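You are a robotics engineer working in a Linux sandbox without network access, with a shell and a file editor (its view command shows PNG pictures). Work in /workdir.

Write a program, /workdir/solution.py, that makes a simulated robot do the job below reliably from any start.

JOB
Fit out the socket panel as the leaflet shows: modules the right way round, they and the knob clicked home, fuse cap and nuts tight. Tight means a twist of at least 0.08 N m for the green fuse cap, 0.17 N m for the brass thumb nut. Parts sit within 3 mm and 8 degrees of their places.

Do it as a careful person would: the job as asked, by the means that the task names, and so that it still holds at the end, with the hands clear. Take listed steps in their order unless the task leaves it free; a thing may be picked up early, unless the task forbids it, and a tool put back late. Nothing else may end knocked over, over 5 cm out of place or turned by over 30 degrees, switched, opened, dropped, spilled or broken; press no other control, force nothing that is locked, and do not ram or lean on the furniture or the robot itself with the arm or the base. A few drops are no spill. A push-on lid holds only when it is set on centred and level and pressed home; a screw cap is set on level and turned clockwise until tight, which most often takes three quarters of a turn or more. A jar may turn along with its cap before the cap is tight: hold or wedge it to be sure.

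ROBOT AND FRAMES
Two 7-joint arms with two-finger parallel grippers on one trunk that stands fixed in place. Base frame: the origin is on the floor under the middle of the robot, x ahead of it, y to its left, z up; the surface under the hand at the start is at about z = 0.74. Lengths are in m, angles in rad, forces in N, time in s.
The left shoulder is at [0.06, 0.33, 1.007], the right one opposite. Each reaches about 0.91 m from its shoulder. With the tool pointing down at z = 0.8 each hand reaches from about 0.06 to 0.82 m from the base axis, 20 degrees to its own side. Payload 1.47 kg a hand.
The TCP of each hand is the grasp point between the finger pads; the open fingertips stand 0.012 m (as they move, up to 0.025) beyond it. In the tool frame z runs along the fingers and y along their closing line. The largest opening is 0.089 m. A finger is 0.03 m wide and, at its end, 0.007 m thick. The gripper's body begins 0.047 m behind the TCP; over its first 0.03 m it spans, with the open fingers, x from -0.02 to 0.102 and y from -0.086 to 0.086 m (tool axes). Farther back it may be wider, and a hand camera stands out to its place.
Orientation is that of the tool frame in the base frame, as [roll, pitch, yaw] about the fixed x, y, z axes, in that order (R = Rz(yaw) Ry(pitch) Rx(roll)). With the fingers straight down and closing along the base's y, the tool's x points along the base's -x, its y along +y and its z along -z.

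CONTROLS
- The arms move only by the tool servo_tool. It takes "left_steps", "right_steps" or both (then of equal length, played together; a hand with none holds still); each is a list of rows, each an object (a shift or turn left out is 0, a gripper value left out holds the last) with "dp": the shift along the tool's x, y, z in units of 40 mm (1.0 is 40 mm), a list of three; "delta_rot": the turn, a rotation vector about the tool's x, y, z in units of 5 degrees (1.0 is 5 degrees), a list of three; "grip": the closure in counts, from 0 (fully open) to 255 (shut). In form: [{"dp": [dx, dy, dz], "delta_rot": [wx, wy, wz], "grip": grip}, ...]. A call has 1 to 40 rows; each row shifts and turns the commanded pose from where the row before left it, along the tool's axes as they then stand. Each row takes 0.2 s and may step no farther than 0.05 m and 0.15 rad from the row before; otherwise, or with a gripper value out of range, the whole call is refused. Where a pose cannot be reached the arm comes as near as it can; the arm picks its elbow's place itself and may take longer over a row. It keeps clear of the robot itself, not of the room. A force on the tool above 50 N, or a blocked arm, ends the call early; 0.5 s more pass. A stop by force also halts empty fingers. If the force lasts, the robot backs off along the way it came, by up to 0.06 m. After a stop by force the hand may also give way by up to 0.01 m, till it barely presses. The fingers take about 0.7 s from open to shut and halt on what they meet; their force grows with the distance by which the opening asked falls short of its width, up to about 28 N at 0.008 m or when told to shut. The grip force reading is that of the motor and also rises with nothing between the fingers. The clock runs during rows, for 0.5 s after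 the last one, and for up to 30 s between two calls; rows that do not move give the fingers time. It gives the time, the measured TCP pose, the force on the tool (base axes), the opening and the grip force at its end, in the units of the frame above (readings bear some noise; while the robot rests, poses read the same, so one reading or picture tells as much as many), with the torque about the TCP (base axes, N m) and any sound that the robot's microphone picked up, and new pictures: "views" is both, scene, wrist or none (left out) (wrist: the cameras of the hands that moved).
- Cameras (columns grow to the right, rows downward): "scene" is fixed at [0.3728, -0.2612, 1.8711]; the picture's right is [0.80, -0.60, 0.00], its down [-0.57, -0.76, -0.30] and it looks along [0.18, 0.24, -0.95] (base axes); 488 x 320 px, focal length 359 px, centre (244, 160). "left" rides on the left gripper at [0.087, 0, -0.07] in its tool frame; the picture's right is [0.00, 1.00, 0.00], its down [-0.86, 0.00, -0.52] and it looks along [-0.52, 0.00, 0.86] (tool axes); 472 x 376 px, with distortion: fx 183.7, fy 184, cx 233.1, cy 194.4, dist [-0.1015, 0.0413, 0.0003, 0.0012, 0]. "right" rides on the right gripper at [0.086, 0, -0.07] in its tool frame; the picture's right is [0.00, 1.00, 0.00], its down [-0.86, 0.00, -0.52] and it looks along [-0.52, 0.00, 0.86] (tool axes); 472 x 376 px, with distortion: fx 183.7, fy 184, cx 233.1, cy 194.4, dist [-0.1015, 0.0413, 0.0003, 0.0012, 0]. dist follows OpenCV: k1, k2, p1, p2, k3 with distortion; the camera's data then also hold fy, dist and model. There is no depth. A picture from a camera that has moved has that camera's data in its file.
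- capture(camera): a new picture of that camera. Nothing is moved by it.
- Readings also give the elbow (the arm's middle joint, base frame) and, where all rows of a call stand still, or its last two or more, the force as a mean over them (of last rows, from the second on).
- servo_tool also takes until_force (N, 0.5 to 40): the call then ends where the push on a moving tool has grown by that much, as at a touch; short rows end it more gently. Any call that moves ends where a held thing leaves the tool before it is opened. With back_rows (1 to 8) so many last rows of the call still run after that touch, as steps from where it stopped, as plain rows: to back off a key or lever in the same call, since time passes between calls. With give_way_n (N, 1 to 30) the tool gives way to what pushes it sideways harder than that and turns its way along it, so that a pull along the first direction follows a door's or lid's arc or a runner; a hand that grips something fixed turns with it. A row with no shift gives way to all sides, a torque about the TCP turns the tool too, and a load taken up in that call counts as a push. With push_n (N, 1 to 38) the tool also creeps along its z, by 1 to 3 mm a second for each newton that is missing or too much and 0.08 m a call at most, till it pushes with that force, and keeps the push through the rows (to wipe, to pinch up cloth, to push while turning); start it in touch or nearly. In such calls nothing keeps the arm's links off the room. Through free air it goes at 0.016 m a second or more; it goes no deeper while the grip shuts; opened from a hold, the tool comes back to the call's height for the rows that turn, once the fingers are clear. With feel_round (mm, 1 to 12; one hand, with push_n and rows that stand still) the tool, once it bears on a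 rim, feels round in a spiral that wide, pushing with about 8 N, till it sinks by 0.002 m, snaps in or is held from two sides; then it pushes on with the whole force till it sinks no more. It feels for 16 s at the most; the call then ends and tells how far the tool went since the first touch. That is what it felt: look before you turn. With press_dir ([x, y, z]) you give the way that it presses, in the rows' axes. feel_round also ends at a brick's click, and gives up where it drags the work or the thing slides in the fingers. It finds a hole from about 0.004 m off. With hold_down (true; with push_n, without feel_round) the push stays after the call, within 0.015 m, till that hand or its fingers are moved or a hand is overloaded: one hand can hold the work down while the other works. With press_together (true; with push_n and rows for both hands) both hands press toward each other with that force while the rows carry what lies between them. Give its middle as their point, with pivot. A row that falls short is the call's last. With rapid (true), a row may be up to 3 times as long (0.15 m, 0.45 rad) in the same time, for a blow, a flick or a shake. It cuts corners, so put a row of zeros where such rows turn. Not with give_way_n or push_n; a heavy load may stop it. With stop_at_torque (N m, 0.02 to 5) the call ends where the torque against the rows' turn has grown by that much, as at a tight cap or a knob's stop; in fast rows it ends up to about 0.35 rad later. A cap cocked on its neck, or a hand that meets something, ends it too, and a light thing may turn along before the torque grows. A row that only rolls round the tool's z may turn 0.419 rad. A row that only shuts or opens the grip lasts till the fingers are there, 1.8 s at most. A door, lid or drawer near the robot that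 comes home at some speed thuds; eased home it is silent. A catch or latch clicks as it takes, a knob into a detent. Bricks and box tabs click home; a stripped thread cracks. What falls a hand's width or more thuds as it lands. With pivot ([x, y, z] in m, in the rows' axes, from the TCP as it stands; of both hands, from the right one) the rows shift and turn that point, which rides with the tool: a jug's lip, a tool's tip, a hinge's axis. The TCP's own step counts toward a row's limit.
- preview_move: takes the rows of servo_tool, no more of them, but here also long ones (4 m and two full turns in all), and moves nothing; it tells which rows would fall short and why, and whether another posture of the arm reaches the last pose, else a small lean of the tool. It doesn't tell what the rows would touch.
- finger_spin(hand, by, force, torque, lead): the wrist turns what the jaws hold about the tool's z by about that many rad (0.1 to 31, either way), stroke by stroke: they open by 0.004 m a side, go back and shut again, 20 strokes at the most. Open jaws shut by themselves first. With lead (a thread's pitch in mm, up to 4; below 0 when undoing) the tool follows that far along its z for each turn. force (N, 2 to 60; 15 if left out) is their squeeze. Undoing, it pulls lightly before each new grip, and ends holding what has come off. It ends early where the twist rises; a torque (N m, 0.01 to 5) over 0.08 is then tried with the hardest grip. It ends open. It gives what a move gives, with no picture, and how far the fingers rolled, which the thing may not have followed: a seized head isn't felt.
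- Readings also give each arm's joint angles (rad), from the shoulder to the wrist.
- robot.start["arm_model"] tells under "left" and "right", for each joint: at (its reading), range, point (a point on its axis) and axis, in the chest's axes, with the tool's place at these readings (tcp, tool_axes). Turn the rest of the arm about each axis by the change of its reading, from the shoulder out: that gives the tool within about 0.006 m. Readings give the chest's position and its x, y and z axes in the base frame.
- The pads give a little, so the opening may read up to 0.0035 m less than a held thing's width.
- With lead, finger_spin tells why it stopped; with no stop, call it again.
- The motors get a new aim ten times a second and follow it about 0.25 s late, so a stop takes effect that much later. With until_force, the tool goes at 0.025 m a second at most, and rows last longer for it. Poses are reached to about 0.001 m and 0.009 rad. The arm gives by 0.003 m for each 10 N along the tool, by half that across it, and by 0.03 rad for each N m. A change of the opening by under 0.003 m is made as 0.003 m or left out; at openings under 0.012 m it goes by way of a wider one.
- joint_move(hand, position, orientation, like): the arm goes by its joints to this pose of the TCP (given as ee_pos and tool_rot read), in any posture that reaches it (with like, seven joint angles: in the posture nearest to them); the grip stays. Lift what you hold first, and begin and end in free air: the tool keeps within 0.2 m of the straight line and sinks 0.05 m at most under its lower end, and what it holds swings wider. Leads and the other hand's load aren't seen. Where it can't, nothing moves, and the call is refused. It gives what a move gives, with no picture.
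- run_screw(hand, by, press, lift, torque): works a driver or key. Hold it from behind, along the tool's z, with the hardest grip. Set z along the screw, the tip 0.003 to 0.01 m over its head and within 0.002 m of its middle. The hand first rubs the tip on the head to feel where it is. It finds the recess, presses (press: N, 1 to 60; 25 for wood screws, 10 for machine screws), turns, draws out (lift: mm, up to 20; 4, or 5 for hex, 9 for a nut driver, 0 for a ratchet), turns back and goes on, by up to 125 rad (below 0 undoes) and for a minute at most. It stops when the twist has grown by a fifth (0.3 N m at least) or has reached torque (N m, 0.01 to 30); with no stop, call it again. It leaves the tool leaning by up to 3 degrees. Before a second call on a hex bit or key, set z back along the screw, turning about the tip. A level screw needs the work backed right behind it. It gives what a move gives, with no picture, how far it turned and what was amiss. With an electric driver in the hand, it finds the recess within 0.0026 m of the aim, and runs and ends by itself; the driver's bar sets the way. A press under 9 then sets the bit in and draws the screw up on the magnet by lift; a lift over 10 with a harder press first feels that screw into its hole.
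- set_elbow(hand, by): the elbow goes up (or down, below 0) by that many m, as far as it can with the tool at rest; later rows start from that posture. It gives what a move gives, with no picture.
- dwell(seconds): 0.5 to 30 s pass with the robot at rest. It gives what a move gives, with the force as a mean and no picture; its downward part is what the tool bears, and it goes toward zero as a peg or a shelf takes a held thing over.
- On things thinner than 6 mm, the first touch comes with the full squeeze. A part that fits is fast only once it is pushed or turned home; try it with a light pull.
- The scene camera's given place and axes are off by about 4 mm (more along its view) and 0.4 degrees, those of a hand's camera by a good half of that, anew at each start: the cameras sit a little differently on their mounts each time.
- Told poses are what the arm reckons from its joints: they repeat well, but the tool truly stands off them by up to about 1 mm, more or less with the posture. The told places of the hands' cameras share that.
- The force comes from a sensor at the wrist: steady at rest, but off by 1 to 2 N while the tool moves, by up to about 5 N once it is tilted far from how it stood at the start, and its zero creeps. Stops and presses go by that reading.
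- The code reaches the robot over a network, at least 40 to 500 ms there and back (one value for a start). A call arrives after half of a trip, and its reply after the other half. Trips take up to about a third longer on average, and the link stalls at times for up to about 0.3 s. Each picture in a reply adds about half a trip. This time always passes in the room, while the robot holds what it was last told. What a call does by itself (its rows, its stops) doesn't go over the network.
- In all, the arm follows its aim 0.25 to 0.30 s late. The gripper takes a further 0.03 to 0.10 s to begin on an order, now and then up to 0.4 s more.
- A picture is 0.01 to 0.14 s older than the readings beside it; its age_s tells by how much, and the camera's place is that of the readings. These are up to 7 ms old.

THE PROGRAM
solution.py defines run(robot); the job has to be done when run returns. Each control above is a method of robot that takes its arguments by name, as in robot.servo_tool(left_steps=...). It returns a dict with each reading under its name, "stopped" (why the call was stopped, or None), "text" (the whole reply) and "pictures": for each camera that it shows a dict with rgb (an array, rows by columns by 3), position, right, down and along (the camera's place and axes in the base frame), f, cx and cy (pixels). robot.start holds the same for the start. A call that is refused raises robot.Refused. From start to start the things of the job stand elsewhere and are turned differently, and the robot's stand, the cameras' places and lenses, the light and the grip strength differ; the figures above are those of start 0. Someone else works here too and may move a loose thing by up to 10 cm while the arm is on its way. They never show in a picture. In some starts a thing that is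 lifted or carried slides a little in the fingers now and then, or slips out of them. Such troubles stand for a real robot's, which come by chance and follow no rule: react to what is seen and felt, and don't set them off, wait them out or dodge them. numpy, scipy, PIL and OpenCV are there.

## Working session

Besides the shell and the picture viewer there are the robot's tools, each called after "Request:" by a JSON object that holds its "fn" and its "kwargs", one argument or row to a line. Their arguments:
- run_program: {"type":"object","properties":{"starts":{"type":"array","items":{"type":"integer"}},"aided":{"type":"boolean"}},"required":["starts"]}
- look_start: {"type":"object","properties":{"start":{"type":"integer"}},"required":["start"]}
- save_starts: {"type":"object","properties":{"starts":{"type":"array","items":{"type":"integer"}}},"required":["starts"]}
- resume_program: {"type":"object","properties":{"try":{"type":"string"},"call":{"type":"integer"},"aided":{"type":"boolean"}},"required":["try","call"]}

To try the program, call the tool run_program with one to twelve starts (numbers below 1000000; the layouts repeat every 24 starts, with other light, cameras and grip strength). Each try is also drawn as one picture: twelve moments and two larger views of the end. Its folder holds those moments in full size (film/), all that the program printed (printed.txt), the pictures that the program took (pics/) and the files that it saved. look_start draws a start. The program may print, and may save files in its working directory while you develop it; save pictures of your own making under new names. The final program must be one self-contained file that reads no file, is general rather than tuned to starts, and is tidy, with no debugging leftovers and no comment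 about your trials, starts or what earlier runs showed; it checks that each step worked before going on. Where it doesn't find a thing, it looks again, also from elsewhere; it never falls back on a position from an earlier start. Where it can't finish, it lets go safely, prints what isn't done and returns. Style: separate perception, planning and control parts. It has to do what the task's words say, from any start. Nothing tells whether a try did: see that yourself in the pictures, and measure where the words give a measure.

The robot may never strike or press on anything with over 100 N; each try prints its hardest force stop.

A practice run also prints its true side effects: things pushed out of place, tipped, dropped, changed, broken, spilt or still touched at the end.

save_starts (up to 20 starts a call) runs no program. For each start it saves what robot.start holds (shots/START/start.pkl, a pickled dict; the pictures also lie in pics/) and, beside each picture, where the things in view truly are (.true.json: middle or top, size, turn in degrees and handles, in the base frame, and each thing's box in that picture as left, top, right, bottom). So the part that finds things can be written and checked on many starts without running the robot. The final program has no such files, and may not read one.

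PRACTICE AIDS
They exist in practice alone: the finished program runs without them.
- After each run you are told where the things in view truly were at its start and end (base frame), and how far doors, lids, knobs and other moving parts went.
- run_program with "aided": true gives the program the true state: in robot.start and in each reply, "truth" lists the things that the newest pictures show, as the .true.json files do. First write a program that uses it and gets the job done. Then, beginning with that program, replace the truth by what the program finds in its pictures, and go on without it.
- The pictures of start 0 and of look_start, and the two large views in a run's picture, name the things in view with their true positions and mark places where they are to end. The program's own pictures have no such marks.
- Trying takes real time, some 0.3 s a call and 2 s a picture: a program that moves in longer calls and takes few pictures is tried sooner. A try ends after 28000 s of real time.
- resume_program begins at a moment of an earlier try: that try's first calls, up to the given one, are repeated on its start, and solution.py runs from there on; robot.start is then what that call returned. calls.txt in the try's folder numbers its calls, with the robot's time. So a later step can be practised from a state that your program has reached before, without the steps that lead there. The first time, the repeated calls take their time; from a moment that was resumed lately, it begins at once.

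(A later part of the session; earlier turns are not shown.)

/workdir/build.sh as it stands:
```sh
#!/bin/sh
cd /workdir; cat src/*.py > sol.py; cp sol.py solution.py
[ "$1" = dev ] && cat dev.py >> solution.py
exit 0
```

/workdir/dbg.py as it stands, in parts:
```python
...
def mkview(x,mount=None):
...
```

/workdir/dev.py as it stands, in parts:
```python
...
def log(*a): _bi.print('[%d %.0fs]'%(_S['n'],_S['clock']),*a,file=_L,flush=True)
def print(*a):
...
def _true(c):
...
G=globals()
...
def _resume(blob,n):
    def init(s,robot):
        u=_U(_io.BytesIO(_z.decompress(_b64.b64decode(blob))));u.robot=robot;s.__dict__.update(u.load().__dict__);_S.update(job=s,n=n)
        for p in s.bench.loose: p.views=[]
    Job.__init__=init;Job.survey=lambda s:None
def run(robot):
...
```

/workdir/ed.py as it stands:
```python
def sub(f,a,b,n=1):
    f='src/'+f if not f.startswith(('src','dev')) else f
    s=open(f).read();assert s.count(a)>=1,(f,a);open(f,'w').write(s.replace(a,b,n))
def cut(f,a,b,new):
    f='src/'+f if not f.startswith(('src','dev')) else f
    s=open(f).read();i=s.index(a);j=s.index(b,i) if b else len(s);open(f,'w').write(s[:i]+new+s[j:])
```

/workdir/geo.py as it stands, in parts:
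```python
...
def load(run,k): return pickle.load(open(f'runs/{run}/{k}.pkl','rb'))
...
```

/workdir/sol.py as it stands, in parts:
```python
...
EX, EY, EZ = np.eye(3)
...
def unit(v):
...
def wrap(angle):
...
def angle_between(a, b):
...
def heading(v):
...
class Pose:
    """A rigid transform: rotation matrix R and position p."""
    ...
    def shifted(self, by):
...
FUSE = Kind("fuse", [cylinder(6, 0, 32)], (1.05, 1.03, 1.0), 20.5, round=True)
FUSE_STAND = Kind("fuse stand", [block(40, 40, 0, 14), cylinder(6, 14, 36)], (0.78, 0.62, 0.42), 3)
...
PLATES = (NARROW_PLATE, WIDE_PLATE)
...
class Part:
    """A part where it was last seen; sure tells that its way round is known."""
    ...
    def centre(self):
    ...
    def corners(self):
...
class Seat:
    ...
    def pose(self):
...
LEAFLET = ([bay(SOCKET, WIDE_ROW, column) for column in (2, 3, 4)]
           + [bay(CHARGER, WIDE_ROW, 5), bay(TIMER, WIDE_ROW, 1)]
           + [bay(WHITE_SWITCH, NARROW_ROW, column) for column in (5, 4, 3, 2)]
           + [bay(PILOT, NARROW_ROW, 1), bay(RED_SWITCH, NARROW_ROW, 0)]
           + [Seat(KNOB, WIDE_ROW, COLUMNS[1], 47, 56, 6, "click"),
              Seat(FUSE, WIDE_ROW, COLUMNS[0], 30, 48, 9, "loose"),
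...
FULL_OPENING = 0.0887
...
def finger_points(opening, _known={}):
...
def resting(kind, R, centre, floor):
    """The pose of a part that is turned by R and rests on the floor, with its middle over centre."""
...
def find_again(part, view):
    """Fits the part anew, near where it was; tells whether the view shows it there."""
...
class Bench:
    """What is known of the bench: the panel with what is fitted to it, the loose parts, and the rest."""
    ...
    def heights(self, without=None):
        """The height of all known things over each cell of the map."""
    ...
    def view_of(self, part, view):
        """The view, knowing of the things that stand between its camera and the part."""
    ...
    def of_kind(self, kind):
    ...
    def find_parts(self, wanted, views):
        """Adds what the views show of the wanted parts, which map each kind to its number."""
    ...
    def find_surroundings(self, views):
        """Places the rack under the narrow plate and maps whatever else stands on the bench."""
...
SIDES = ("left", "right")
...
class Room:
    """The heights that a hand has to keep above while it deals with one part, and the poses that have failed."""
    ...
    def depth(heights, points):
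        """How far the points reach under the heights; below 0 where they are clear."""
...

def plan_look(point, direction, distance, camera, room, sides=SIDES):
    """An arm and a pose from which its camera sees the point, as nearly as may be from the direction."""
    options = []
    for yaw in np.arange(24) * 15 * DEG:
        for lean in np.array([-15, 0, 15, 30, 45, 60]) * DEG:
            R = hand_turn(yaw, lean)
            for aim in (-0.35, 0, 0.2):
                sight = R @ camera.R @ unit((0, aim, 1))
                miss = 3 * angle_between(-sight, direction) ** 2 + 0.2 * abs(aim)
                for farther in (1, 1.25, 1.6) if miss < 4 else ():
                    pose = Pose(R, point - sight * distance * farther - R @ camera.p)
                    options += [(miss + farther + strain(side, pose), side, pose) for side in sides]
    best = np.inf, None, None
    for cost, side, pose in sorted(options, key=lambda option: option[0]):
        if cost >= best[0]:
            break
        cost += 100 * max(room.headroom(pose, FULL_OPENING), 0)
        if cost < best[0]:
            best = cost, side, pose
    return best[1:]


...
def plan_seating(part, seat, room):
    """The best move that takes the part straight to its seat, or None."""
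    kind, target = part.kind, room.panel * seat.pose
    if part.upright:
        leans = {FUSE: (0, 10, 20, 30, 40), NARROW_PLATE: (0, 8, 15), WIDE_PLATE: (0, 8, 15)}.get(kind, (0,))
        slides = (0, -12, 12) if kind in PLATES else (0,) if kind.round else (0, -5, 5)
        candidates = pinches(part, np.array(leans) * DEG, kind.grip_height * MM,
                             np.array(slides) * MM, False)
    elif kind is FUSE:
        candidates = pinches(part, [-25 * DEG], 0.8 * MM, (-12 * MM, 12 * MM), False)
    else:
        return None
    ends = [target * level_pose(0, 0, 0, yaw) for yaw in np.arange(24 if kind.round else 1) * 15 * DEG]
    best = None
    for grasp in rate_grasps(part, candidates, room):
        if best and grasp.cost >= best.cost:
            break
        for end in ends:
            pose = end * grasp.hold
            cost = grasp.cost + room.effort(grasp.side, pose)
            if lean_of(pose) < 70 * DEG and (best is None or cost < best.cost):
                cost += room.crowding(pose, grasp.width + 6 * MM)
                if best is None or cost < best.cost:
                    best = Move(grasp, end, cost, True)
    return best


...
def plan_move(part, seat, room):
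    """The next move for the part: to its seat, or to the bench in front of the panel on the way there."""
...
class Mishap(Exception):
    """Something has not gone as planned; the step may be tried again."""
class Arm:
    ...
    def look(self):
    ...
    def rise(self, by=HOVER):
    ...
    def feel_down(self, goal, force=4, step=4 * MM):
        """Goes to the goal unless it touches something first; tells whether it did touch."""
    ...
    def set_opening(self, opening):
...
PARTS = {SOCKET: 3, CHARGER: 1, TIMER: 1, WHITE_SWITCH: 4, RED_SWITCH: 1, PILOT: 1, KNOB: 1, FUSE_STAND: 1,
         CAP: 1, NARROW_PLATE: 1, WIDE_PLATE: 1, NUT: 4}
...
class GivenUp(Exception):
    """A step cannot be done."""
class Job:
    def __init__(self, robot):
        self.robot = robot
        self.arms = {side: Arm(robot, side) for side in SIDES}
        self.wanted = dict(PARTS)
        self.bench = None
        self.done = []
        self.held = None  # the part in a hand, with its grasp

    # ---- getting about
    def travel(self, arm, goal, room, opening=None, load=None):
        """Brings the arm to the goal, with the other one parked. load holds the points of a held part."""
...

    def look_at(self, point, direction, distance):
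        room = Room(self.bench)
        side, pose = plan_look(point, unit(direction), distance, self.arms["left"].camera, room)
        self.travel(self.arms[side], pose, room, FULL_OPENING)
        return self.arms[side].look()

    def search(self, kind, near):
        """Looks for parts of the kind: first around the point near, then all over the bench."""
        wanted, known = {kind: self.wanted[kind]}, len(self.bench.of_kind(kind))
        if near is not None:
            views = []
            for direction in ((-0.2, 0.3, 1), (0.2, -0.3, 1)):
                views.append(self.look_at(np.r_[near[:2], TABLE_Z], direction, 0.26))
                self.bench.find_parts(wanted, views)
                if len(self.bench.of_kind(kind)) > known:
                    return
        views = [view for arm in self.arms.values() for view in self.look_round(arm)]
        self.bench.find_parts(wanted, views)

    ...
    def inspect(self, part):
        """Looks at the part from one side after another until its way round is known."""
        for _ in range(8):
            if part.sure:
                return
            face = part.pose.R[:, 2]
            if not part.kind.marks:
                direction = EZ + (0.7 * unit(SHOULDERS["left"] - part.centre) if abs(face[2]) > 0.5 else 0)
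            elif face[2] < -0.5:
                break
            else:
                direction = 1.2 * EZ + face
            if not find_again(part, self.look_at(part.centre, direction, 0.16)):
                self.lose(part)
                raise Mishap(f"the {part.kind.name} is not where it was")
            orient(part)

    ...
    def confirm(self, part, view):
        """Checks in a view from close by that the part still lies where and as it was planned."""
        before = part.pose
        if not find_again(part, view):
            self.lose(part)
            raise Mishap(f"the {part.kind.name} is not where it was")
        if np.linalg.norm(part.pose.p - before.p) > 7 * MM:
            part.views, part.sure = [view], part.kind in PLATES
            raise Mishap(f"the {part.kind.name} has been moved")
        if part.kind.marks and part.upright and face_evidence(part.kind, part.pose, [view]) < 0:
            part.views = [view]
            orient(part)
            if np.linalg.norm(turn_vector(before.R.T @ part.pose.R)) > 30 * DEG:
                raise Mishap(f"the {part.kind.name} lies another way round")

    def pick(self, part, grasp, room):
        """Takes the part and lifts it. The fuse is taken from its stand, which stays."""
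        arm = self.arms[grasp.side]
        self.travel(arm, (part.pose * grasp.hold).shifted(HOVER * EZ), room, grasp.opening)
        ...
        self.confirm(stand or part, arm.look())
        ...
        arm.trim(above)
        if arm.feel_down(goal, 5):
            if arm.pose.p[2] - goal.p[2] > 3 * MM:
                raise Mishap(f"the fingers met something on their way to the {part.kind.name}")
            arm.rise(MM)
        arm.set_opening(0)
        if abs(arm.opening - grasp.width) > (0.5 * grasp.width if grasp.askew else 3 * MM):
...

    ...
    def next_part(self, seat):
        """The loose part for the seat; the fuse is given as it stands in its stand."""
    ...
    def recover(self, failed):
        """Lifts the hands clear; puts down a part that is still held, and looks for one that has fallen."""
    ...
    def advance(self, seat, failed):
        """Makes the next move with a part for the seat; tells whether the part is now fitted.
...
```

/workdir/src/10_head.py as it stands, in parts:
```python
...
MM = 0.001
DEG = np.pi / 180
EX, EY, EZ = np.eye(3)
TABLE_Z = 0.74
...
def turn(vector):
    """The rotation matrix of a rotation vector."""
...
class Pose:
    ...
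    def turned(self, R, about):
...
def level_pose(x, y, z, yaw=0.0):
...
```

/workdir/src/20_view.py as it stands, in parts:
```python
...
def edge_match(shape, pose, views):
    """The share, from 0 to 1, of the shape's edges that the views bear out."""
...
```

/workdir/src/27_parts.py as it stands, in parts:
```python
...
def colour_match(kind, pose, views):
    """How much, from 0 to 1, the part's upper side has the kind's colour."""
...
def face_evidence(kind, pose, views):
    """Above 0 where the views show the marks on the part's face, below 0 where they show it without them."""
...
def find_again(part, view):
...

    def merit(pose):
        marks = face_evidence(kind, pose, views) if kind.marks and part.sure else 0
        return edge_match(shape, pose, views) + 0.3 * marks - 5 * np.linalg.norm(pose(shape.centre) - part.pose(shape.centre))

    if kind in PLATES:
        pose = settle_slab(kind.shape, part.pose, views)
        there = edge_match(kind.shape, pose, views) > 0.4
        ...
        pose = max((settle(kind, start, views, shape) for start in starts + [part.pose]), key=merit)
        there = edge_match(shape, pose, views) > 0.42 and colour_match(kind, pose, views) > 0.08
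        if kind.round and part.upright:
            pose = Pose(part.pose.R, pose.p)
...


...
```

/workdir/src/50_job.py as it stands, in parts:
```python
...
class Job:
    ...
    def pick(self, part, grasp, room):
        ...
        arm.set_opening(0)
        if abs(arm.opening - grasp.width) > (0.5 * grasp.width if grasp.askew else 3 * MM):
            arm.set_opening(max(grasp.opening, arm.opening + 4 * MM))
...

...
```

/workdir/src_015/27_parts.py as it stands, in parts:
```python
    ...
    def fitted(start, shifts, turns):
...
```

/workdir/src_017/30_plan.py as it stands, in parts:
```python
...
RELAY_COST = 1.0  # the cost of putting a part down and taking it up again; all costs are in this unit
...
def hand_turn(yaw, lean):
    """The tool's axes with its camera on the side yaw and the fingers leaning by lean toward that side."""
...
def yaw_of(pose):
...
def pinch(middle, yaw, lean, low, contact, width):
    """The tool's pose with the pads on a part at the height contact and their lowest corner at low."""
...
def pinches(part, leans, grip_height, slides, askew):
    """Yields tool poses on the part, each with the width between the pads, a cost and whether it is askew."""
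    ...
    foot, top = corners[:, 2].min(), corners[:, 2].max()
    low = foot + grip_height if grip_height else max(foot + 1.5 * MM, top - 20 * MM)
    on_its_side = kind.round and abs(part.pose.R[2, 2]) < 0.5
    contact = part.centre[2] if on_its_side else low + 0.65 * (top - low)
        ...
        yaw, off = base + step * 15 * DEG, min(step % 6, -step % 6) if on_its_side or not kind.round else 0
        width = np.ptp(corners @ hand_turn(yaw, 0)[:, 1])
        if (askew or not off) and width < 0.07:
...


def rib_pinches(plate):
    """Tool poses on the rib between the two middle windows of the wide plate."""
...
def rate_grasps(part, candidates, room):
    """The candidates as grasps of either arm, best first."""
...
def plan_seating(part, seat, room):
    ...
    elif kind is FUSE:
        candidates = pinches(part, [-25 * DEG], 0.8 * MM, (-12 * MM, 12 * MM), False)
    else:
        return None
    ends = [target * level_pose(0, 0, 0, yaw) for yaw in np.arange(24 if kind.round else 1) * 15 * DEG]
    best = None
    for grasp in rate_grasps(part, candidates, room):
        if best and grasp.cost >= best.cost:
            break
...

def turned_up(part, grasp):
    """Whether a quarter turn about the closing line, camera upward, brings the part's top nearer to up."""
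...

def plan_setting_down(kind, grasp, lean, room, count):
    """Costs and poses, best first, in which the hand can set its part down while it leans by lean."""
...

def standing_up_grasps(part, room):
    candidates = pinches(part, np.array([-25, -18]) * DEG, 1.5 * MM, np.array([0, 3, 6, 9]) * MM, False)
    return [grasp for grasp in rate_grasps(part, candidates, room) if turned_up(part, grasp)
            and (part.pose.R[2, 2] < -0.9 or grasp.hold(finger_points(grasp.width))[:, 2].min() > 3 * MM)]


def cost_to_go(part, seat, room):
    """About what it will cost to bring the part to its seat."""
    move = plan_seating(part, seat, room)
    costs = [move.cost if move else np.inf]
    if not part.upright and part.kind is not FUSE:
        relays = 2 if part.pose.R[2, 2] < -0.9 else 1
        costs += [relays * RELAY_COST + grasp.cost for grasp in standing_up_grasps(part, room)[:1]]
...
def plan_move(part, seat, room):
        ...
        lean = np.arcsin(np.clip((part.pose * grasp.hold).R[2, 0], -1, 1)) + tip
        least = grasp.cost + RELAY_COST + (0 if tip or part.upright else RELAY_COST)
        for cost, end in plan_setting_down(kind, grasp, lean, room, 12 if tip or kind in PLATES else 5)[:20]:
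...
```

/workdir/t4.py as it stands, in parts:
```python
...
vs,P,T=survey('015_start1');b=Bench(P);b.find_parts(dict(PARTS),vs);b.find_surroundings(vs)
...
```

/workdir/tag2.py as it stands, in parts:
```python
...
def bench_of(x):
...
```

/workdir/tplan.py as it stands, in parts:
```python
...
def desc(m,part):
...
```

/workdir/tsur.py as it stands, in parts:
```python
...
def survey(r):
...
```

```bash
cd /workdir && cat > e.py <<'EOF'
from ed import *
cut('27_parts.py','    def merit(pose):','    if kind in PLATES:\n        pose = settle_slab','''    def merit(pose):
        marks = face_evidence(kind, pose, views) if kind.marks and part.sure else 0
        moved = np.linalg.norm(pose(shape.centre) - part.pose(shape.centre))
        return edge_match(shape, pose, views) + 0.3 * marks - 5 * moved + (colour_match(kind, pose, views) > 0.08)

''')
sub('27_parts.py','''        there = edge_match(shape, pose, views) > 0.42 and colour_match(kind, pose, views) > 0.08
''','''        edges = max(edge_match(kind.body, pose, views), edge_match(shape, pose, views))
        there = edges > 0.35 and colour_match(kind, pose, views) > 0.08
''')
cut('30_plan.py','''        width = np.ptp(corners @''','def rib_pinches','''        ahead, across = hand_turn(yaw, 0).T[:2]
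        span = (part.corners - part.centre) @ across
        width, on_face = np.ptp(span), np.ptp(span) > np.ptp(corners @ across) + MM
        if (askew or not off) and width < 0.07:
            for lean in leans:
                for slide in slides:
                    middle = part.centre + slide * ahead + (span.min() + width / 2) * across
                    cost = 0.6 * lean ** 2 + 10 * abs(slide) + 0.3 * on_face + (0.5 + 0.15 * off if off else 0)
                    yield pinch(middle, yaw, lean, low, contact, width), width, cost, bool(off)


''')
sub('50_job.py','if grasp.askew else 3 * MM)','if grasp.askew else 4 * MM)')
EOF
python3 e.py; ./build.sh dev; ./lg.sh 017_start15 135 170 | cut -c1-200; tail -3 runs/017_start15/calls.txt; cat runs/017_start15/printed.txt | tail -3; cat tplan.py t4.py; ./lg.sh 017_start14 500 556 | cut -c1-200
```

```text
135 ===== the white switch at -86 mm in the narrow row real 358
138 view 24 left
138 AGAIN True 0.53/0.58 d[0.6 0.3 0. ] r[0.0, 0.0, -0.55] T [-0.4 -0.2 -0. ] yaw -96.0 tilt 90 foot 0.74
138 ORIENT True [-0.1 -1. -0. ] [-1. 0.1 -0. ]
138 PLAN left (399.5 344.7 770.0 tw265 ln-18) w32/46 -> (372.2 139.0 766.4 tw-90 ln72) relay 1.54
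141 view 25 left
141 AGAIN False 0.40/0.45 d[0. 0. 0.] r[0.0, 0.0, 0.0] T [-0.7 -0.3 -0. ] yaw -96.0 tilt 90 foot 0.74
144 view 26 left
144 SEARCHED white switch [(0.48, array([666.1, 331.1, 755.5])), (0.39, array([505.9, 369.4, 755.5])), (0.55, array([399.9, 355.2, 751. ]))]
144 PRINT Trying again: the white switch is not where it was.
147 view 27 left
147 AGAIN True 0.52/0.60 d[1.7 1.5 -0. ] r[0.0, 0.0, -2.56] T [2.5 1.9 -0. ] yaw -96.0 tilt 90 foot 0.74
147 ORIENT False [-0.1 -1. 0. ] [-1. 0.1 0. ]
149 view 28 left
149 AGAIN True 0.54/0.57 d[-0.3 0.2 -0. ] r[0.0, 0.0, -0.61] T [-0.6 0. 0. ] yaw -96.0 tilt 90 foot 0.74
149 ORIENT True [-0.1 -1. 0. ] [-1. 0.1 0. ]
149 PLAN left (399.7 344.9 770.0 tw265 ln-18) w32/46 -> (372.2 139.0 766.4 tw-90 ln72) relay 2.14
152 view 29 left
152 AGAIN False 0.37/0.46 d[0. 0. 0.] r[0.0, 0.0, 0.0] T [-0.6 -0.2 0. ] yaw -96.0 tilt 90 foot 0.74
155 view 30 left
155 SEARCHED white switch [(0.48, array([666.1, 331.1, 755.5])), (0.39, array([505.9, 369.4, 755.5])), (0.55, array([400.2, 355. , 751. ]))]
155 PRINT Trying again: the white switch is not where it was.
158 view 31 left
158 AGAIN True 0.72/0.90 d[-0.1 -0.2 -0. ] r[0.0, -0.0, -1.35] T [-0.4 2.7 0. ] yaw -96.0 tilt 90 foot 0.74
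158 ORIENT False [1. -0.1 0. ] [-0.1 -1. -0. ]
160 view 32 left
160 AGAIN True 0.52/0.64 d[0.5 1.3 -0. ] r[0.0, 0.0, -1.57] T [1.8 1.4 0. ] yaw -96.0 tilt 90 foot 0.74
160 ORIENT False [-1. 0.1 0. ] [-0.1 -1. -0. ]
162 view 33 left
162 AGAIN True 0.59/0.71 d[0.6 -0.3 0. ] r[0.0, -0.0, -1.92] T [-1.7 1.9 0. ] yaw -96.0 tilt 90 foot 0.74
162 ORIENT False [-0.1 -1. -0. ] [-1. 0.1 0. ]
164 view 34 left
164 AGAIN True 0.52/0.55 d[-0.1 -0.2 -0. ] r[0.0, 0.0, -0.22] T [-0.7 -0.4 0. ] yaw -96.0 tilt 90 foot 0.74
164 ORIENT True [-0.1 -1. -0. ] [-1. 0.1 0. ]
162 288.9 s capture
163 294.6 s joint_move
164 294.7 s capture
from tsur import *
def desc(m,part):
    a=part.pose*m.grasp.hold;b=m.end*m.grasp.hold;s=m.grasp.side
    f=lambda q:'(%d,%d tw%d ln%d)'%(q.p[0]*100,q.p[1]*100,twist(s,q)/DEG,round(np.arcsin(q.R[2,0])/DEG))
    return '%s%s%s w%d+%d g%.2f->%s%s %.2f'%(s[0].upper(),f(a),'ask' if m.grasp.askew else '',m.grasp.width*1000+.5,(m.grasp.opening-m.grasp.width)*500,m.grasp.cost,f(b),'FIT' if m.seats else '',m.cost)
if __name__=='__main__':
  for r in sys.argv[1:]:
    vs,P,T=survey(r)
    b=Bench(P);b.find_parts(dict(PARTS),vs);b.find_surroundings(vs);print(r,len(b.loose))
    for seat in LEAFLET:
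        if seat.kind is FUSE:
            st=b.of_kind(FUSE_STAND)[0];b.loose.remove(st);b.fixtures.append((FUSE_STAND.body,st.pose));b.loose.append(Part(FUSE,st.pose*FUSE_IN_STAND))
        if not b.of_kind(seat.kind): print('missing',seat);continue
        part=b.of_kind(seat.kind)[0];out=[];t0=time.time()
        for k in range(4):
            room=Room(b,part);m=plan_move(part,seat,room)
            if m is None: out.append('NONE');break
            out.append(desc(m,part));part.pose=m.end
            if m.seats: break
        b.loose.remove(part);b.fitted.append((seat.kind,seat.pose));print(' ',seat.kind.name[:8],'%.1fs'%(time.time()-t0),' | '.join(out))
from tplan import *
vs,P,T=survey('015_start1');b=Bench(P);b.find_parts(dict(PARTS),vs);b.find_surroundings(vs)
b.loose=[p for p in b.loose if p.kind in PLATES]
for kind in (RED_SWITCH,SOCKET,TIMER,PILOT,KNOB,CAP,NUT,FUSE):
  for name,Q in (('down',turn(np.pi*EX)),('side',turn(np.pi/2*EX))):
    if kind is FUSE and name=='down': continue
    seat=[s for s in LEAFLET if s.kind is kind][0];part=Part(kind,resting(kind,turn(.5*EZ)@Q,np.array([.42,.1,0]),TABLE_Z));b.loose.append(part);out=[]
    for k in range(5):
        m=plan_move(part,seat,Room(b,part))
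        if m is None: out.append('NONE');break
        out.append(desc(m,part));part.pose=m.end
        if m.seats: break
    b.loose.remove(part);print(kind.name,name,' | '.join(out))
500 r 11 {uf: 4} p [596.1 -170.1 815.3] F [0.2 0.1 0.1] w24.3 [row7: TOUCH]
500 OFFERED d[0.6 -0.4 8.6] r[0.11, -0.32, 0.03]
501 r 5 {push_n: 10, feel_round: 4} p [595.2 -170.9 810.9] F [0.4 0.1 0.2] w24.3 [the right went: [-0.0008, -0.0008, -0.0004], row5: SANK]
504 finge r 0 {by: 25, lead: 0.8, torque: 0.26} p [595.5 -170.1 815.3] F [0. 0.2 -0.4] w37.2 [fingers rolled: 20.246, strokes: 7]
507 finge r 0 {by: 25, lead: 0.8, torque: 0.26} p [594.9 -170.6 816.5] F [0. 0.2 0.7] w0.0 [fingers rolled: 9.879, strokes: 5, stopped: the grip shut on nothing]
507 PRINT Trying again: the thumb nut at -190 mm in the wide row is gone.
512 view 69 left
516 view 70 right
519 view 71 left
521 view 72 left
523 view 73 left
525 view 74 left
527 view 75 left
529 view 76 left
532 view 77 right
534 view 78 right
536 view 79 right
538 view 80 right
540 view 81 right
542 view 82 right
542 SEARCHED thumb nut [(0.63, array([895.9, -179.5, 746.5])), (0.47, array([840.7, -293.7, 746.5]))]
542 PLAN right (886.5 -189.1 769.3 tw45 ln50) w25/39 -> (378.6 -11.6 769.3 tw120 ln50) relay 26.41
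546 view 83 right
546 AGAIN True 0.78/0.75 d[0.1 0.2 0. ] r[0.0, 0.0, 0.0] 
548 r 5 {uf: 5} p [886.4 -188.8 769.6] F [0.7 0.4 -0.2] w38.8 
550 PRINT Trying again: there is no clear way for the right arm.
551 PRINT Trying again: there is no clear way for the right arm.
556 view 84 right
556 HELD 0.72 tool d [0.5 -0.4 -0. ] r [-0. 0. -0.] 
```

```bash
cd /workdir && cat tsur.py | head -30; cat > t5.py <<'EOF'
from tplan import *
from tag2 import bench_of,target
import resource
vs,P,T=survey('017_start15');b=Bench(P);b.find_parts(dict(PARTS),vs);b.find_surroundings(vs)
x=load('017_start15','v034');b2=bench_of(x);b.loose=b2.loose;b.fitted=b2.fitted
part=min(b.loose,key=lambda p:np.linalg.norm(p.centre-(.4,.355,.751)));v=mkview(x,x['mount'])
part.pose=resting(part.kind,np.array([[-1,.1,0],np.cross([-.1,-1,0],[-1,.1,0]),[-.1,-1,0]]).T/np.array([1.005,1.01,1.005]),part.centre,TABLE_Z)
failed=[]
for k in range(4):
    t0=time.time();m=plan_move(part,LEAFLET[6],Room(b,part,failed));print(desc(m,part),time.time()-t0,resource.getrusage(0).ru_maxrss/1e3);failed.append(part.pose*m.grasp.hold)
EOF
timeout 500 python3 t5.py
```

```text
from prep import *
import time,sys,glob,json,os
NM={'socket':'socket','charger':'charger','timer':'timer module','white switch':'white switch','red switch':'red','pilot light':'pilot','timer knob':'knob','fuse stand':'cartridge','fuse cap':'cap','thumb nut':'nut','narrow plate':'narrow','wide plate':'wide'}
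def survey(r):
    if r.startswith('008'):
        d=get(r);return [x['v'] for x in d['data'] if x['tag'] in('calib','survey')],d['panel']['left'],d['truth']
    X=[load(r,'v%03d'%k) for k in range(12)];m={}
    for k in range(12,400):
        if len(m)==2 or not os.path.exists(f'runs/{r}/v{k:03d}.pkl'): break
        x=load(r,'v%03d'%k);m[x['cam']]=x['mount'];P=Pose(*x['panel'])
    for side in SIDES:
        if side not in m: m[side]=calibrate([mkview(x) for x in X if x['cam']==side],P)[0]
    T={}
    for x in X:
        for t in x['truth']: T[tuple(np.round(t['centre'],2))]=t
    return [mkview(x,m[x['cam']]) for x in X],P,list(T.values())
if __name__=='__main__':
  for r in sys.argv[1:]:
    vs,P,T=survey(r);b=Bench(P);t0=time.time();b.find_parts(dict(PARTS),vs);out=[]
    for p in b.loose:
        t=[t for t in T if NM[p.kind.name] in t['name'] and np.linalg.norm(np.array(t['centre'][:2])-p.centre[:2])<.006]
        bad=''
        if not t: bad='?'
        elif p.kind not in PLATES and p.kind is not FUSE_STAND:
            t=t[0];dirv=p.pose.R[:,2] if t['tilt']>45 else -p.pose.R[:,1]
            if (t['tilt']<45)!=p.upright or (not(p.kind.round and p.upright) and abs(wrap(heading(dirv)-t['yaw']*DEG))>6*DEG): bad='!!' if p.sure else '~'
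        out.append('%s%.2f%s'%(p.kind.name[:2]+p.kind.name[-1],p.match,bad))
    print(r,len(b.loose),'%.0fs'%(time.time()-t0),' '.join(out),'MISSING',[k.name for k in PARTS if len(b.of_kind(k))<PARTS[k]])
L(39,34 tw-98 ln-18) w32+6 g0.21->(37,13 tw-58 ln72) 1.54 0.4707529544830322 327.648
L(39,34 tw-98 ln-18) w32+6 g0.81->(37,13 tw-58 ln72) 2.14 0.4642956256866455 327.892
L(40,35 tw79 ln0) w32+6 g0.08->(40,-4 tw2 ln0) 2.28 0.5291399955749512 327.9
L(40,35 tw-100 ln10) w32+6 g0.10->(40,-3 tw-12 ln10) 2.30 0.596276044845581 327.9
```

```bash
cd /workdir && sed -i 's/^    for k in range(5):/    t0=time.time()\n&/; s/print(kind.name,name,/print(kind.name,name,"%.0fs"%(time.time()-t0),/' t4.py && timeout 550 python3 t4.py
```

```text
red switch down 2s L(42,9 tw-28 ln-18) w32+6 g0.10->(37,5 tw-63 ln72) 6.94 | L(36,2 tw-60 ln-18) w32+6 g0.16->(34,1 tw-57 ln72) 1.27 | L(34,0 tw34 ln0) w22+6 g0.01->(52,11 tw24 ln0)FIT 0.01
red switch side 0s L(42,9 tw-28 ln-18) w32+6 g0.13->(34,1 tw-57 ln72) 1.24 | L(34,0 tw34 ln0) w22+6 g0.01->(52,11 tw24 ln0)FIT 0.01
socket down 1s L(42,9 tw-28 ln-18) w42+6 g0.10->(34,5 tw-60 ln72) 2.39 | L(34,3 tw-58 ln-18) w42+6 g0.17->(37,0 tw-59 ln72) 1.25 | L(37,0 tw31 ln0) w42+6 g0.01->(59,0 tw31 ln0)FIT 0.03
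socket side 0s L(42,9 tw-28 ln-18) w42+6 g0.16->(37,0 tw-59 ln72) 1.23 | L(37,0 tw31 ln0) w42+6 g0.01->(59,0 tw31 ln0)FIT 0.03
timer down 1s L(42,9 tw-28 ln-18) w42+6 g0.10->(34,5 tw-60 ln72) 2.39 | L(34,3 tw-58 ln-18) w42+6 g0.17->(37,0 tw-59 ln72) 1.24 | L(37,0 tw31 ln0) w42+6 g0.01->(59,5 tw27 ln0)FIT 0.03
timer side 0s L(42,9 tw-28 ln-18) w42+6 g0.16->(37,0 tw-59 ln72) 1.23 | L(37,0 tw31 ln0) w42+6 g0.01->(59,5 tw27 ln0)FIT 0.03
pilot light down 8s L(42,9 tw1 ln-18) w18+7 g0.06->(37,5 tw-63 ln72) 9.02 | L(37,3 tw-60 ln-18) w18+6 g0.15->(34,2 tw-57 ln72) 1.25 | L(34,0 tw4 ln0) w18+7 g0.00->(52,5 tw0 ln0)FIT 0.01
pilot light side 1s L(42,9 tw-28 ln-18) w18+7 g0.13->(34,2 tw-57 ln72) 1.23 | L(34,0 tw4 ln0) w18+6 g0.00->(52,5 tw0 ln0)FIT 0.01
timer knob down 10s L(42,9 tw1 ln-18) w24+6 g0.07->(37,2 tw-60 ln72) 11.25 | NONE
timer knob side 1s NONE
fuse cap down 8s L(42,9 tw1 ln-18) w25+7 g0.07->(37,5 tw-64 ln72) 7.37 | L(36,2 tw-60 ln-18) w25+6 g0.17->(34,1 tw-57 ln72) 1.28 | L(34,0 tw4 ln0) w25+6 g0.00->(59,11 tw7 ln0)FIT 0.02
fuse cap side 1s L(42,8 tw-28 ln-18) w25+6 g0.13->(34,1 tw-57 ln72) 1.24 | L(34,0 tw4 ln0) w25+6 g0.00->(59,11 tw7 ln0)FIT 0.02
thumb nut down 10s L(42,9 tw1 ln-18) w25+7 g0.07->(37,2 tw-61 ln72) 12.17 | NONE
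thumb nut side 2s NONE
fuse side 2s R(42,9 tw-110 ln-25) w6+6 g4.76->(59,8 tw52 ln65)FIT 12.35
```

```bash
cd /workdir && cat > e.py <<'EOF'
from ed import *
cut('30_plan.py','def turned_up(part','def plan_setting_down','')
cut('30_plan.py','def standing_up_grasps','def cost_to_go','''def standing_up_grasps(part, room):
    """The grasps in which a quarter turn about the closing line, camera upward, brings the part's top nearer to up."""
    def suits(pose, width, *_):
        top, camera_side = part.pose.R[:, 2], turn(yaw_of(pose) * EZ)[:, 0]
        over_bench = (pose(finger_points(width)) @ camera_side).min() - (part.corners @ camera_side).min()
        return over_bench > 2.5 * MM and (top @ camera_side > 0.9 or top[2] < -0.9)

    candidates = pinches(part, np.array([-25, -18]) * DEG, 1.5 * MM, np.arange(0, 14, 2.6) * MM, False)
    return rate_grasps(part, [candidate for candidate in candidates if suits(*candidate)], room)


''')
sub('30_plan.py','''        candidates = pinches(part, [-25 * DEG], 0.8 * MM, (-12 * MM, 12 * MM), False)
''','''        candidates = pinches(part, np.array([60, 66, 72]) * DEG, 0, [-11 * MM], False)
''')
sub('30_plan.py','''    ends = [target * level_pose(0, 0, 0, yaw) for yaw in np.arange(24 if kind.round else 1) * 15 * DEG]
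''','''    ends = [target * level_pose(0, 0, 0, yaw) for yaw in np.arange(24 if kind.round else 1) * 15 * DEG]
    if kind is FUSE and not part.upright:  # it goes in with either end first
        ends += [end.turned(turn(np.pi * EX), end(kind.body.centre)) for end in ends]
''')
sub('30_plan.py','''    low = foot + grip_height if grip_height else max(foot + 1.5 * MM, top - 20 * MM)
''','''    low = foot + grip_height if grip_height else max(foot + (0.1 if kind is FUSE else 1.5) * MM, top - 20 * MM)
''')
sub('30_plan.py','''        least = grasp.cost + RELAY_COST + (0 if tip or part.upright else RELAY_COST)''','''        least = grasp.cost + RELAY_COST + (0 if tip or part.upright or kind is FUSE else RELAY_COST)''')
EOF
python3 e.py; ./build.sh dev; cat >> t4.py <<'EOF'
b.fitted=[(s.kind,s.pose) for s in LEAFLET[:12]]
for yaw,c in ((0,(.42,.1)),(1,(.45,-.3)),(2,(.8,.35)),(3,(.48,0)),(4,(.35,.3)),(5,(.64,.3))):
    kind=FUSE;seat=LEAFLET[12];part=Part(kind,resting(kind,turn(yaw*EZ)@turn(np.pi/2*EX),np.array([*c,0]),TABLE_Z));b.loose.append(part);out=[];t0=time.time()
    for k in range(5):
        m=plan_move(part,seat,Room(b,part))
        if m is None: out.append('NONE');break
        out.append(desc(m,part));part.pose=m.end
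        if m.seats: break
    b.loose.remove(part);print(kind.name,"%.0fs"%(time.time()-t0),' | '.join(out))
EOF
timeout 550 python3 t4.py
```

```text
red switch down 1s L(42,8 tw-27 ln-18) w32+6 g0.20->(34,5 tw-60 ln72) 2.46 | L(34,3 tw-57 ln-18) w32+6 g0.14->(34,1 tw-57 ln72) 1.25 | L(34,0 tw34 ln0) w22+6 g0.01->(52,11 tw24 ln0)FIT 0.01
red switch side 0s L(42,9 tw-28 ln-18) w32+6 g0.12->(34,1 tw-57 ln72) 1.23 | L(34,0 tw34 ln0) w22+6 g0.01->(52,11 tw24 ln0)FIT 0.01
socket down 1s L(42,9 tw-28 ln-18) w42+6 g0.09->(34,5 tw-60 ln72) 2.41 | L(33,2 tw-57 ln-18) w42+6 g0.20->(37,0 tw-59 ln72) 1.28 | L(37,0 tw31 ln0) w42+6 g0.01->(59,0 tw31 ln0)FIT 0.03
socket side 0s L(42,9 tw-28 ln-18) w42+6 g0.17->(37,0 tw-59 ln72) 1.25 | L(37,0 tw31 ln0) w42+6 g0.01->(59,0 tw31 ln0)FIT 0.03
timer down 1s L(42,9 tw-28 ln-18) w42+6 g0.09->(34,5 tw-60 ln72) 2.41 | L(33,2 tw-57 ln-18) w42+6 g0.20->(37,0 tw-59 ln72) 1.27 | L(37,0 tw31 ln0) w42+6 g0.01->(59,5 tw27 ln0)FIT 0.03
timer side 0s L(42,9 tw-28 ln-18) w42+6 g0.17->(37,0 tw-59 ln72) 1.24 | L(37,0 tw31 ln0) w42+6 g0.01->(59,5 tw27 ln0)FIT 0.03
pilot light down 1s L(43,9 tw1 ln-18) w18+7 g0.20->(34,5 tw-60 ln72) 2.44 | L(34,3 tw-58 ln-18) w18+6 g0.13->(34,2 tw-57 ln72) 1.24 | L(34,0 tw4 ln0) w18+7 g0.00->(52,5 tw0 ln0)FIT 0.01
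pilot light side 0s L(42,9 tw-28 ln-18) w18+7 g0.12->(34,2 tw-57 ln72) 1.22 | L(34,0 tw4 ln0) w18+6 g0.00->(52,5 tw0 ln0)FIT 0.01
timer knob down 6s L(43,9 tw1 ln-18) w24+6 g0.14->(34,2 tw-58 ln72) 2.67 | R(33,-1 tw-153 ln-18) w24+7 g0.43->(34,-1 tw57 ln72) 1.54 | L(34,0 tw4 ln0) w24+6 g0.00->(59,5 tw-2 ln0)FIT 0.02
timer knob side 1s L(42,8 tw-27 ln-18) w24+6 g0.20->(34,1 tw-57 ln72) 1.32 | L(34,0 tw4 ln0) w24+6 g0.00->(59,5 tw-2 ln0)FIT 0.02
fuse cap down 1s L(43,9 tw1 ln-18) w25+7 g0.17->(34,5 tw-61 ln72) 2.44 | L(33,2 tw-57 ln-18) w25+6 g0.15->(34,1 tw-57 ln72) 1.27 | L(34,0 tw4 ln0) w25+6 g0.00->(59,11 tw7 ln0)FIT 0.02
fuse cap side 1s L(42,9 tw-28 ln-18) w25+6 g0.12->(34,1 tw-57 ln72) 1.24 | L(34,0 tw4 ln0) w25+6 g0.00->(59,11 tw7 ln0)FIT 0.02
thumb nut down 4s L(43,9 tw1 ln-18) w25+7 g0.17->(34,2 tw-58 ln72) 2.69 | R(33,-1 tw-153 ln-18) w25+6 g0.43->(34,-1 tw57 ln72) 1.53 | R(34,0 tw-4 ln0) w25+6 g0.00->(52,-21 tw1 ln0)FIT 0.01
thumb nut side 0s L(42,8 tw-27 ln-18) w25+6 g0.20->(34,1 tw-57 ln72) 1.30 | R(34,0 tw-4 ln0) w25+6 g0.00->(52,-21 tw1 ln0)FIT 0.01
fuse side 2s L(42,10 tw61 ln0) w32+6 g0.01->(37,0 tw31 ln0) 2.46 | L(37,2 tw-60 ln60) w6+7 g1.26->(59,13 tw109 ln-30)FIT 1.41
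fuse 2s L(42,10 tw32 ln0) w32+6 g0.00->(37,0 tw31 ln0) 2.45 | L(37,2 tw-60 ln60) w6+7 g1.26->(59,13 tw109 ln-30)FIT 1.41
fuse 2s R(45,-29 tw52 ln0) w32+6 g0.02->(37,0 tw-31 ln0) 2.55 | R(37,-2 tw61 ln72) w6+7 g1.37->(59,9 tw-128 ln-18)FIT 1.49
fuse 2s L(79,35 tw-67 ln30) w32+6 g0.23->(37,0 tw-103 ln30) 3.17 | R(38,-2 tw76 ln60) w6+7 g1.56->(60,9 tw-112 ln-30)FIT 1.88
fuse 2s R(47,0 tw148 ln10)ask w32+4 g5.31->(37,0 tw-30 ln10) 7.83 | L(37,2 tw-45 ln60) w6+7 g1.34->(59,13 tw109 ln-30)FIT 1.49
fuse 1s R(36,28 tw75 ln66) w6+7 g1.42->(60,9 tw-113 ln-24)FIT 1.61
fuse 2s L(64,29 tw-70 ln0) w32+6 g0.03->(37,0 tw31 ln0) 2.47 | L(37,2 tw-60 ln60) w6+7 g1.26->(59,13 tw109 ln-30)FIT 1.41
```

```bash
cd /workdir && cat > e.py <<'EOF'
from ed import *
cut('30_plan.py','    if kind is FUSE and not part.upright:  # it goes','    best = None\n    for grasp in rate','')
sub('30_plan.py','def plan_look(point, direction, distance, camera, room, sides=SIDES):\n    """An arm and a pose from which its camera sees the point, as nearly as may be from the direction."""',
 'def plan_look(point, direction, distance, camera, room, heights):\n    """An arm and a pose from which its camera sees the point over the heights, about from the direction."""')
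sub('30_plan.py','''                miss = 3 * angle_between(-sight, direction) ** 2 + 0.2 * abs(aim)
''','''                hidden = room.depth(heights, point - 5 * MM * EZ - np.outer(np.arange(0.01, 0.09, 0.004), sight))
                miss = 3 * angle_between(-sight, direction) ** 2 + 0.2 * abs(aim) + np.clip(hidden / 0.01, 0, 1.5)
''')
sub('30_plan.py','side, pose) for side in sides]','side, pose) for side in SIDES]')
cut('50_job.py','    def look_at(self','    def search(self','''    def look_at(self, point, direction, distance, part=None):
        """A view of the point, or of the part there; no two of them are taken from quite the same direction."""
        room, direction = Room(self.bench), unit(unit(direction) + self.random.normal(0, 0.1, 3))
        side, pose = plan_look(point, direction, distance, self.arms["left"].camera, room, self.bench.heights(part))
        self.travel(self.arms[side], pose, room, FULL_OPENING)
        return self.arms[side].look()

''')
sub('50_job.py','''            if not find_again(part, self.look_at(part.centre, direction, 0.16)):
''','''            if not find_again(part, self.bench.view_of(part, self.look_at(part.centre, direction, 0.16, part))):
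''')
sub('50_job.py','''        before = part.pose
        if not find_again''','''        before, view = part.pose, self.bench.view_of(part, view)
        if not find_again''')
sub('50_job.py','''        self.done = []
''','''        self.done = []
        self.random = np.random.default_rng(0)
''')
sub('50_job.py','''        if arm.feel_down(goal, 5):
            if arm.pose.p[2] - goal.p[2] > 3 * MM:
                raise Mishap(f"the fingers met something on their way to the {part.kind.name}")
            arm.rise(MM)
''','''        thin = np.ptp(part.corners[:, 2]) < 7 * MM  # then the fingertips have to stand on the bench
        if arm.feel_down(goal.shifted(-2 * MM * thin * EZ), 5, 2 * MM if thin else 4 * MM):
            if arm.pose.p[2] - goal.p[2] > 3 * MM:
                raise Mishap(f"the fingers met something on their way to the {part.kind.name}")
            if not thin:
                arm.rise(MM)
''')
sub('dev.py','        for p in s.bench.loose: p.views=[]','        for p in s.bench.loose: p.views=[]\n        s.random=np.random.default_rng(0)')
EOF
python3 e.py; cat > exp_flip.py <<'EOF'
def _looks(job,c,tag,part=None):
    for d in ((0,0,1),(.9,0,1),(-.9,0,1),(0,.9,1),(0,-.9,1)):
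        job.look_at(c,np.array(d,float),.16,part);log('LOOK',tag,_true(c))
def _flipped(job,seat):
    part=job.next_part(seat);part.pose=resting(part.kind,turn(np.pi*EX)@part.pose.R,part.centre,TABLE_Z);part.sure=True
    for _ in range(4):
        job.advance(seat,[])
        if part.pose.R[2,2]>-.5: _looks(job,part.centre,part.kind.name+(' DOWN' if part.upright else ' SIDE'),part)
        if part.upright: break
    try: return job.advance(seat,[])
    except Mishap as m: log('FLIPPED FIT FAILED',m);job.recover([])
    for p in job.bench.of_kind(seat.kind):
        if p.centre[0]<.47 and abs(p.centre[1])<.2: p.pose=resting(p.kind,turn(np.pi*EX)@p.pose.R,p.centre,TABLE_Z);p.sure=True
_fill3=Job.fill
def _fill4(job,seat):
    if seat in job.done: return
    try:
        if seat in (LEAFLET[11],LEAFLET[13],LEAFLET[16]):
            log('===== FLIP',seat)
            if _flipped(job,seat):
                log('FLIPPED FIT WORKED');job.bench.fitted.append((seat.kind,seat.pose));job.wanted[seat.kind]-=1;job.done.append(seat);return
        if seat.kind is FUSE:
            log('===== DROP',seat)
            part=job.next_part(seat);room=Room(job.bench,job.bench.of_kind(FUSE_STAND)[0]);m=plan_move(part,seat,room);job.pick(part,m.grasp,room);arm=job.arms[m.grasp.side]
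            job.travel(arm,Pose(arm.aim.R,(.43,.13,.83)),room);arm.set_opening(.03);job.held=None;arm.rise()
            job.bench.loose.remove(part)
            for d in ((-0.2, 0.3, 1), (0.2, -0.3, 1)): job.look_at(np.array([.43,.13,.74]),np.array(d),.26)
            t=[t for t in _S['truth'] if 'cartridge' in t['name']];log(t);t=t[0]
            part=Part(FUSE,resting(FUSE,turn(t['yaw']*DEG*EZ)@turn(np.pi/2*EY),np.array(t['centre']),TABLE_Z),sure=True);job.bench.loose.append(part)
            _looks(job,part.centre,'fuse',part)
            fa=G['find_again']
            def fa2(part,view):
                if part.kind is not FUSE: return fa(part,view)
                t=[t for t in _S['truth'] if 'cartridge' in t['name']][0];log('FUSE',t,part.centre,heading(part.pose.R[:,2])/DEG)
                yaw=t['yaw']*DEG
                if abs(wrap(yaw-heading(part.pose.R[:,2])))>np.pi/2: yaw+=np.pi
                part.pose=part.pose.turned(turn(wrap(yaw-heading(part.pose.R[:,2]))*EZ),part.centre).shifted((t['centre']-part.centre)*(1,1,0));return True
            G['find_again']=fa2
    except Exception: log(_tb.format_exc());job.recover([])
    _fill3(job,seat)
    if seat is LEAFLET[17]: raise GivenUp('end of experiment')
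Job.fill=_fill4
EOF
python3 res.py 017_start5 11 "$(cat exp_flip.py)"; python3 -m pyflakes sol.py 2>/dev/null | head
```

```text
resume try 017_start5 call 298 161395
```

Request:
{"fn": "resume_program", "kwargs": {
  "try": "017_start5",
  "call": 298,
  "aided": true
}}

```text
start 5: the program ran to its end; ended at 1746 s after 681 calls; force stops 0; side effects: none; picture: runs/021_start5/film.png
truly, at the start (base frame, m): narrow cover plate middle [0.707, 0.022, 0.756], turned -87.0 degrees; wide cover plate middle [0.787, 0.026, 0.756], turned -87.0 degrees; white socket module middle [0.549, -0.291, 0.756], turned -103.0 degrees; white socket module middle [0.437, -0.413, 0.756], turned -31.0 degrees; white socket module middle [0.621, -0.252, 0.756], turned -180.0 degrees; grey charger module middle [0.694, -0.441, 0.756], turned 176.0 degrees; blue timer module middle [0.688, -0.239, 0.761], turned -147.0 degrees; white switch module middle [0.425, 0.228, 0.757], turned -88.0 degrees; white switch module middle [0.518, 0.4, 0.751], turned -109.0 degrees; white switch module middle [0.575, 0.298, 0.757], turned -65.0 degrees; white switch module middle [0.491, 0.284, 0.751], turned -102.0 degrees; red switch module middle [0.696, 0.323, 0.757], turned -110.0 degrees; amber pilot light middle [0.878, 0.324, 0.749], turned -122.0 degrees; black timer knob middle [0.559, -0.376, 0.748], turned 83.0 degrees; green fuse cap middle [0.918, 0.372, 0.754], turned 175.0 degrees; brass thumb nut middle [0.675, -0.299, 0.746], turned 83.0 degrees
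truly, at the end (base frame, m): narrow cover plate middle [0.529, 0.02, 0.774], turned -90.0 degrees; wide cover plate middle [0.595, 0.021, 0.774], turned -90.0 degrees; white socket module middle [0.596, 0.049, 0.77], turned -90.0 degrees; white socket module middle [0.596, -0.065, 0.77], turned -90.0 degrees; white socket module middle [0.596, -0.008, 0.77], turned -90.0 degrees; grey charger module middle [0.596, -0.122, 0.77], turned -90.0 degrees; blue timer module middle [0.596, 0.106, 0.775], turned -90.0 degrees; white switch module middle [0.529, -0.122, 0.771], turned -90.0 degrees; white switch module middle [0.529, 0.049, 0.771], turned -90.0 degrees; white switch module middle [0.529, -0.008, 0.771], turned -89.0 degrees; white switch module middle [0.529, -0.065, 0.771], turned -90.0 degrees; red switch module middle [0.529, 0.163, 0.771], turned -90.0 degrees; black timer knob middle [0.596, 0.106, 0.795], turned 115.0 degrees; green fuse cap middle [0.596, 0.163, 0.793], turned 156.0 degrees; brass thumb nut middle [0.529, -0.17, 0.784], turned -2.0 degrees; brass thumb nut middle [0.596, -0.17, 0.784], turned 129.0 degrees
[589] SKIP the fuse at 142 mm in the wide row could not be fitted
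[973] Stopping: end of experiment.
[974] Not fitted: fuse, thumb nut, thumb nut.
done 17 calls 974 views 96 clock 1746.2 real 1455 elbow y -0.342 retries 16
```

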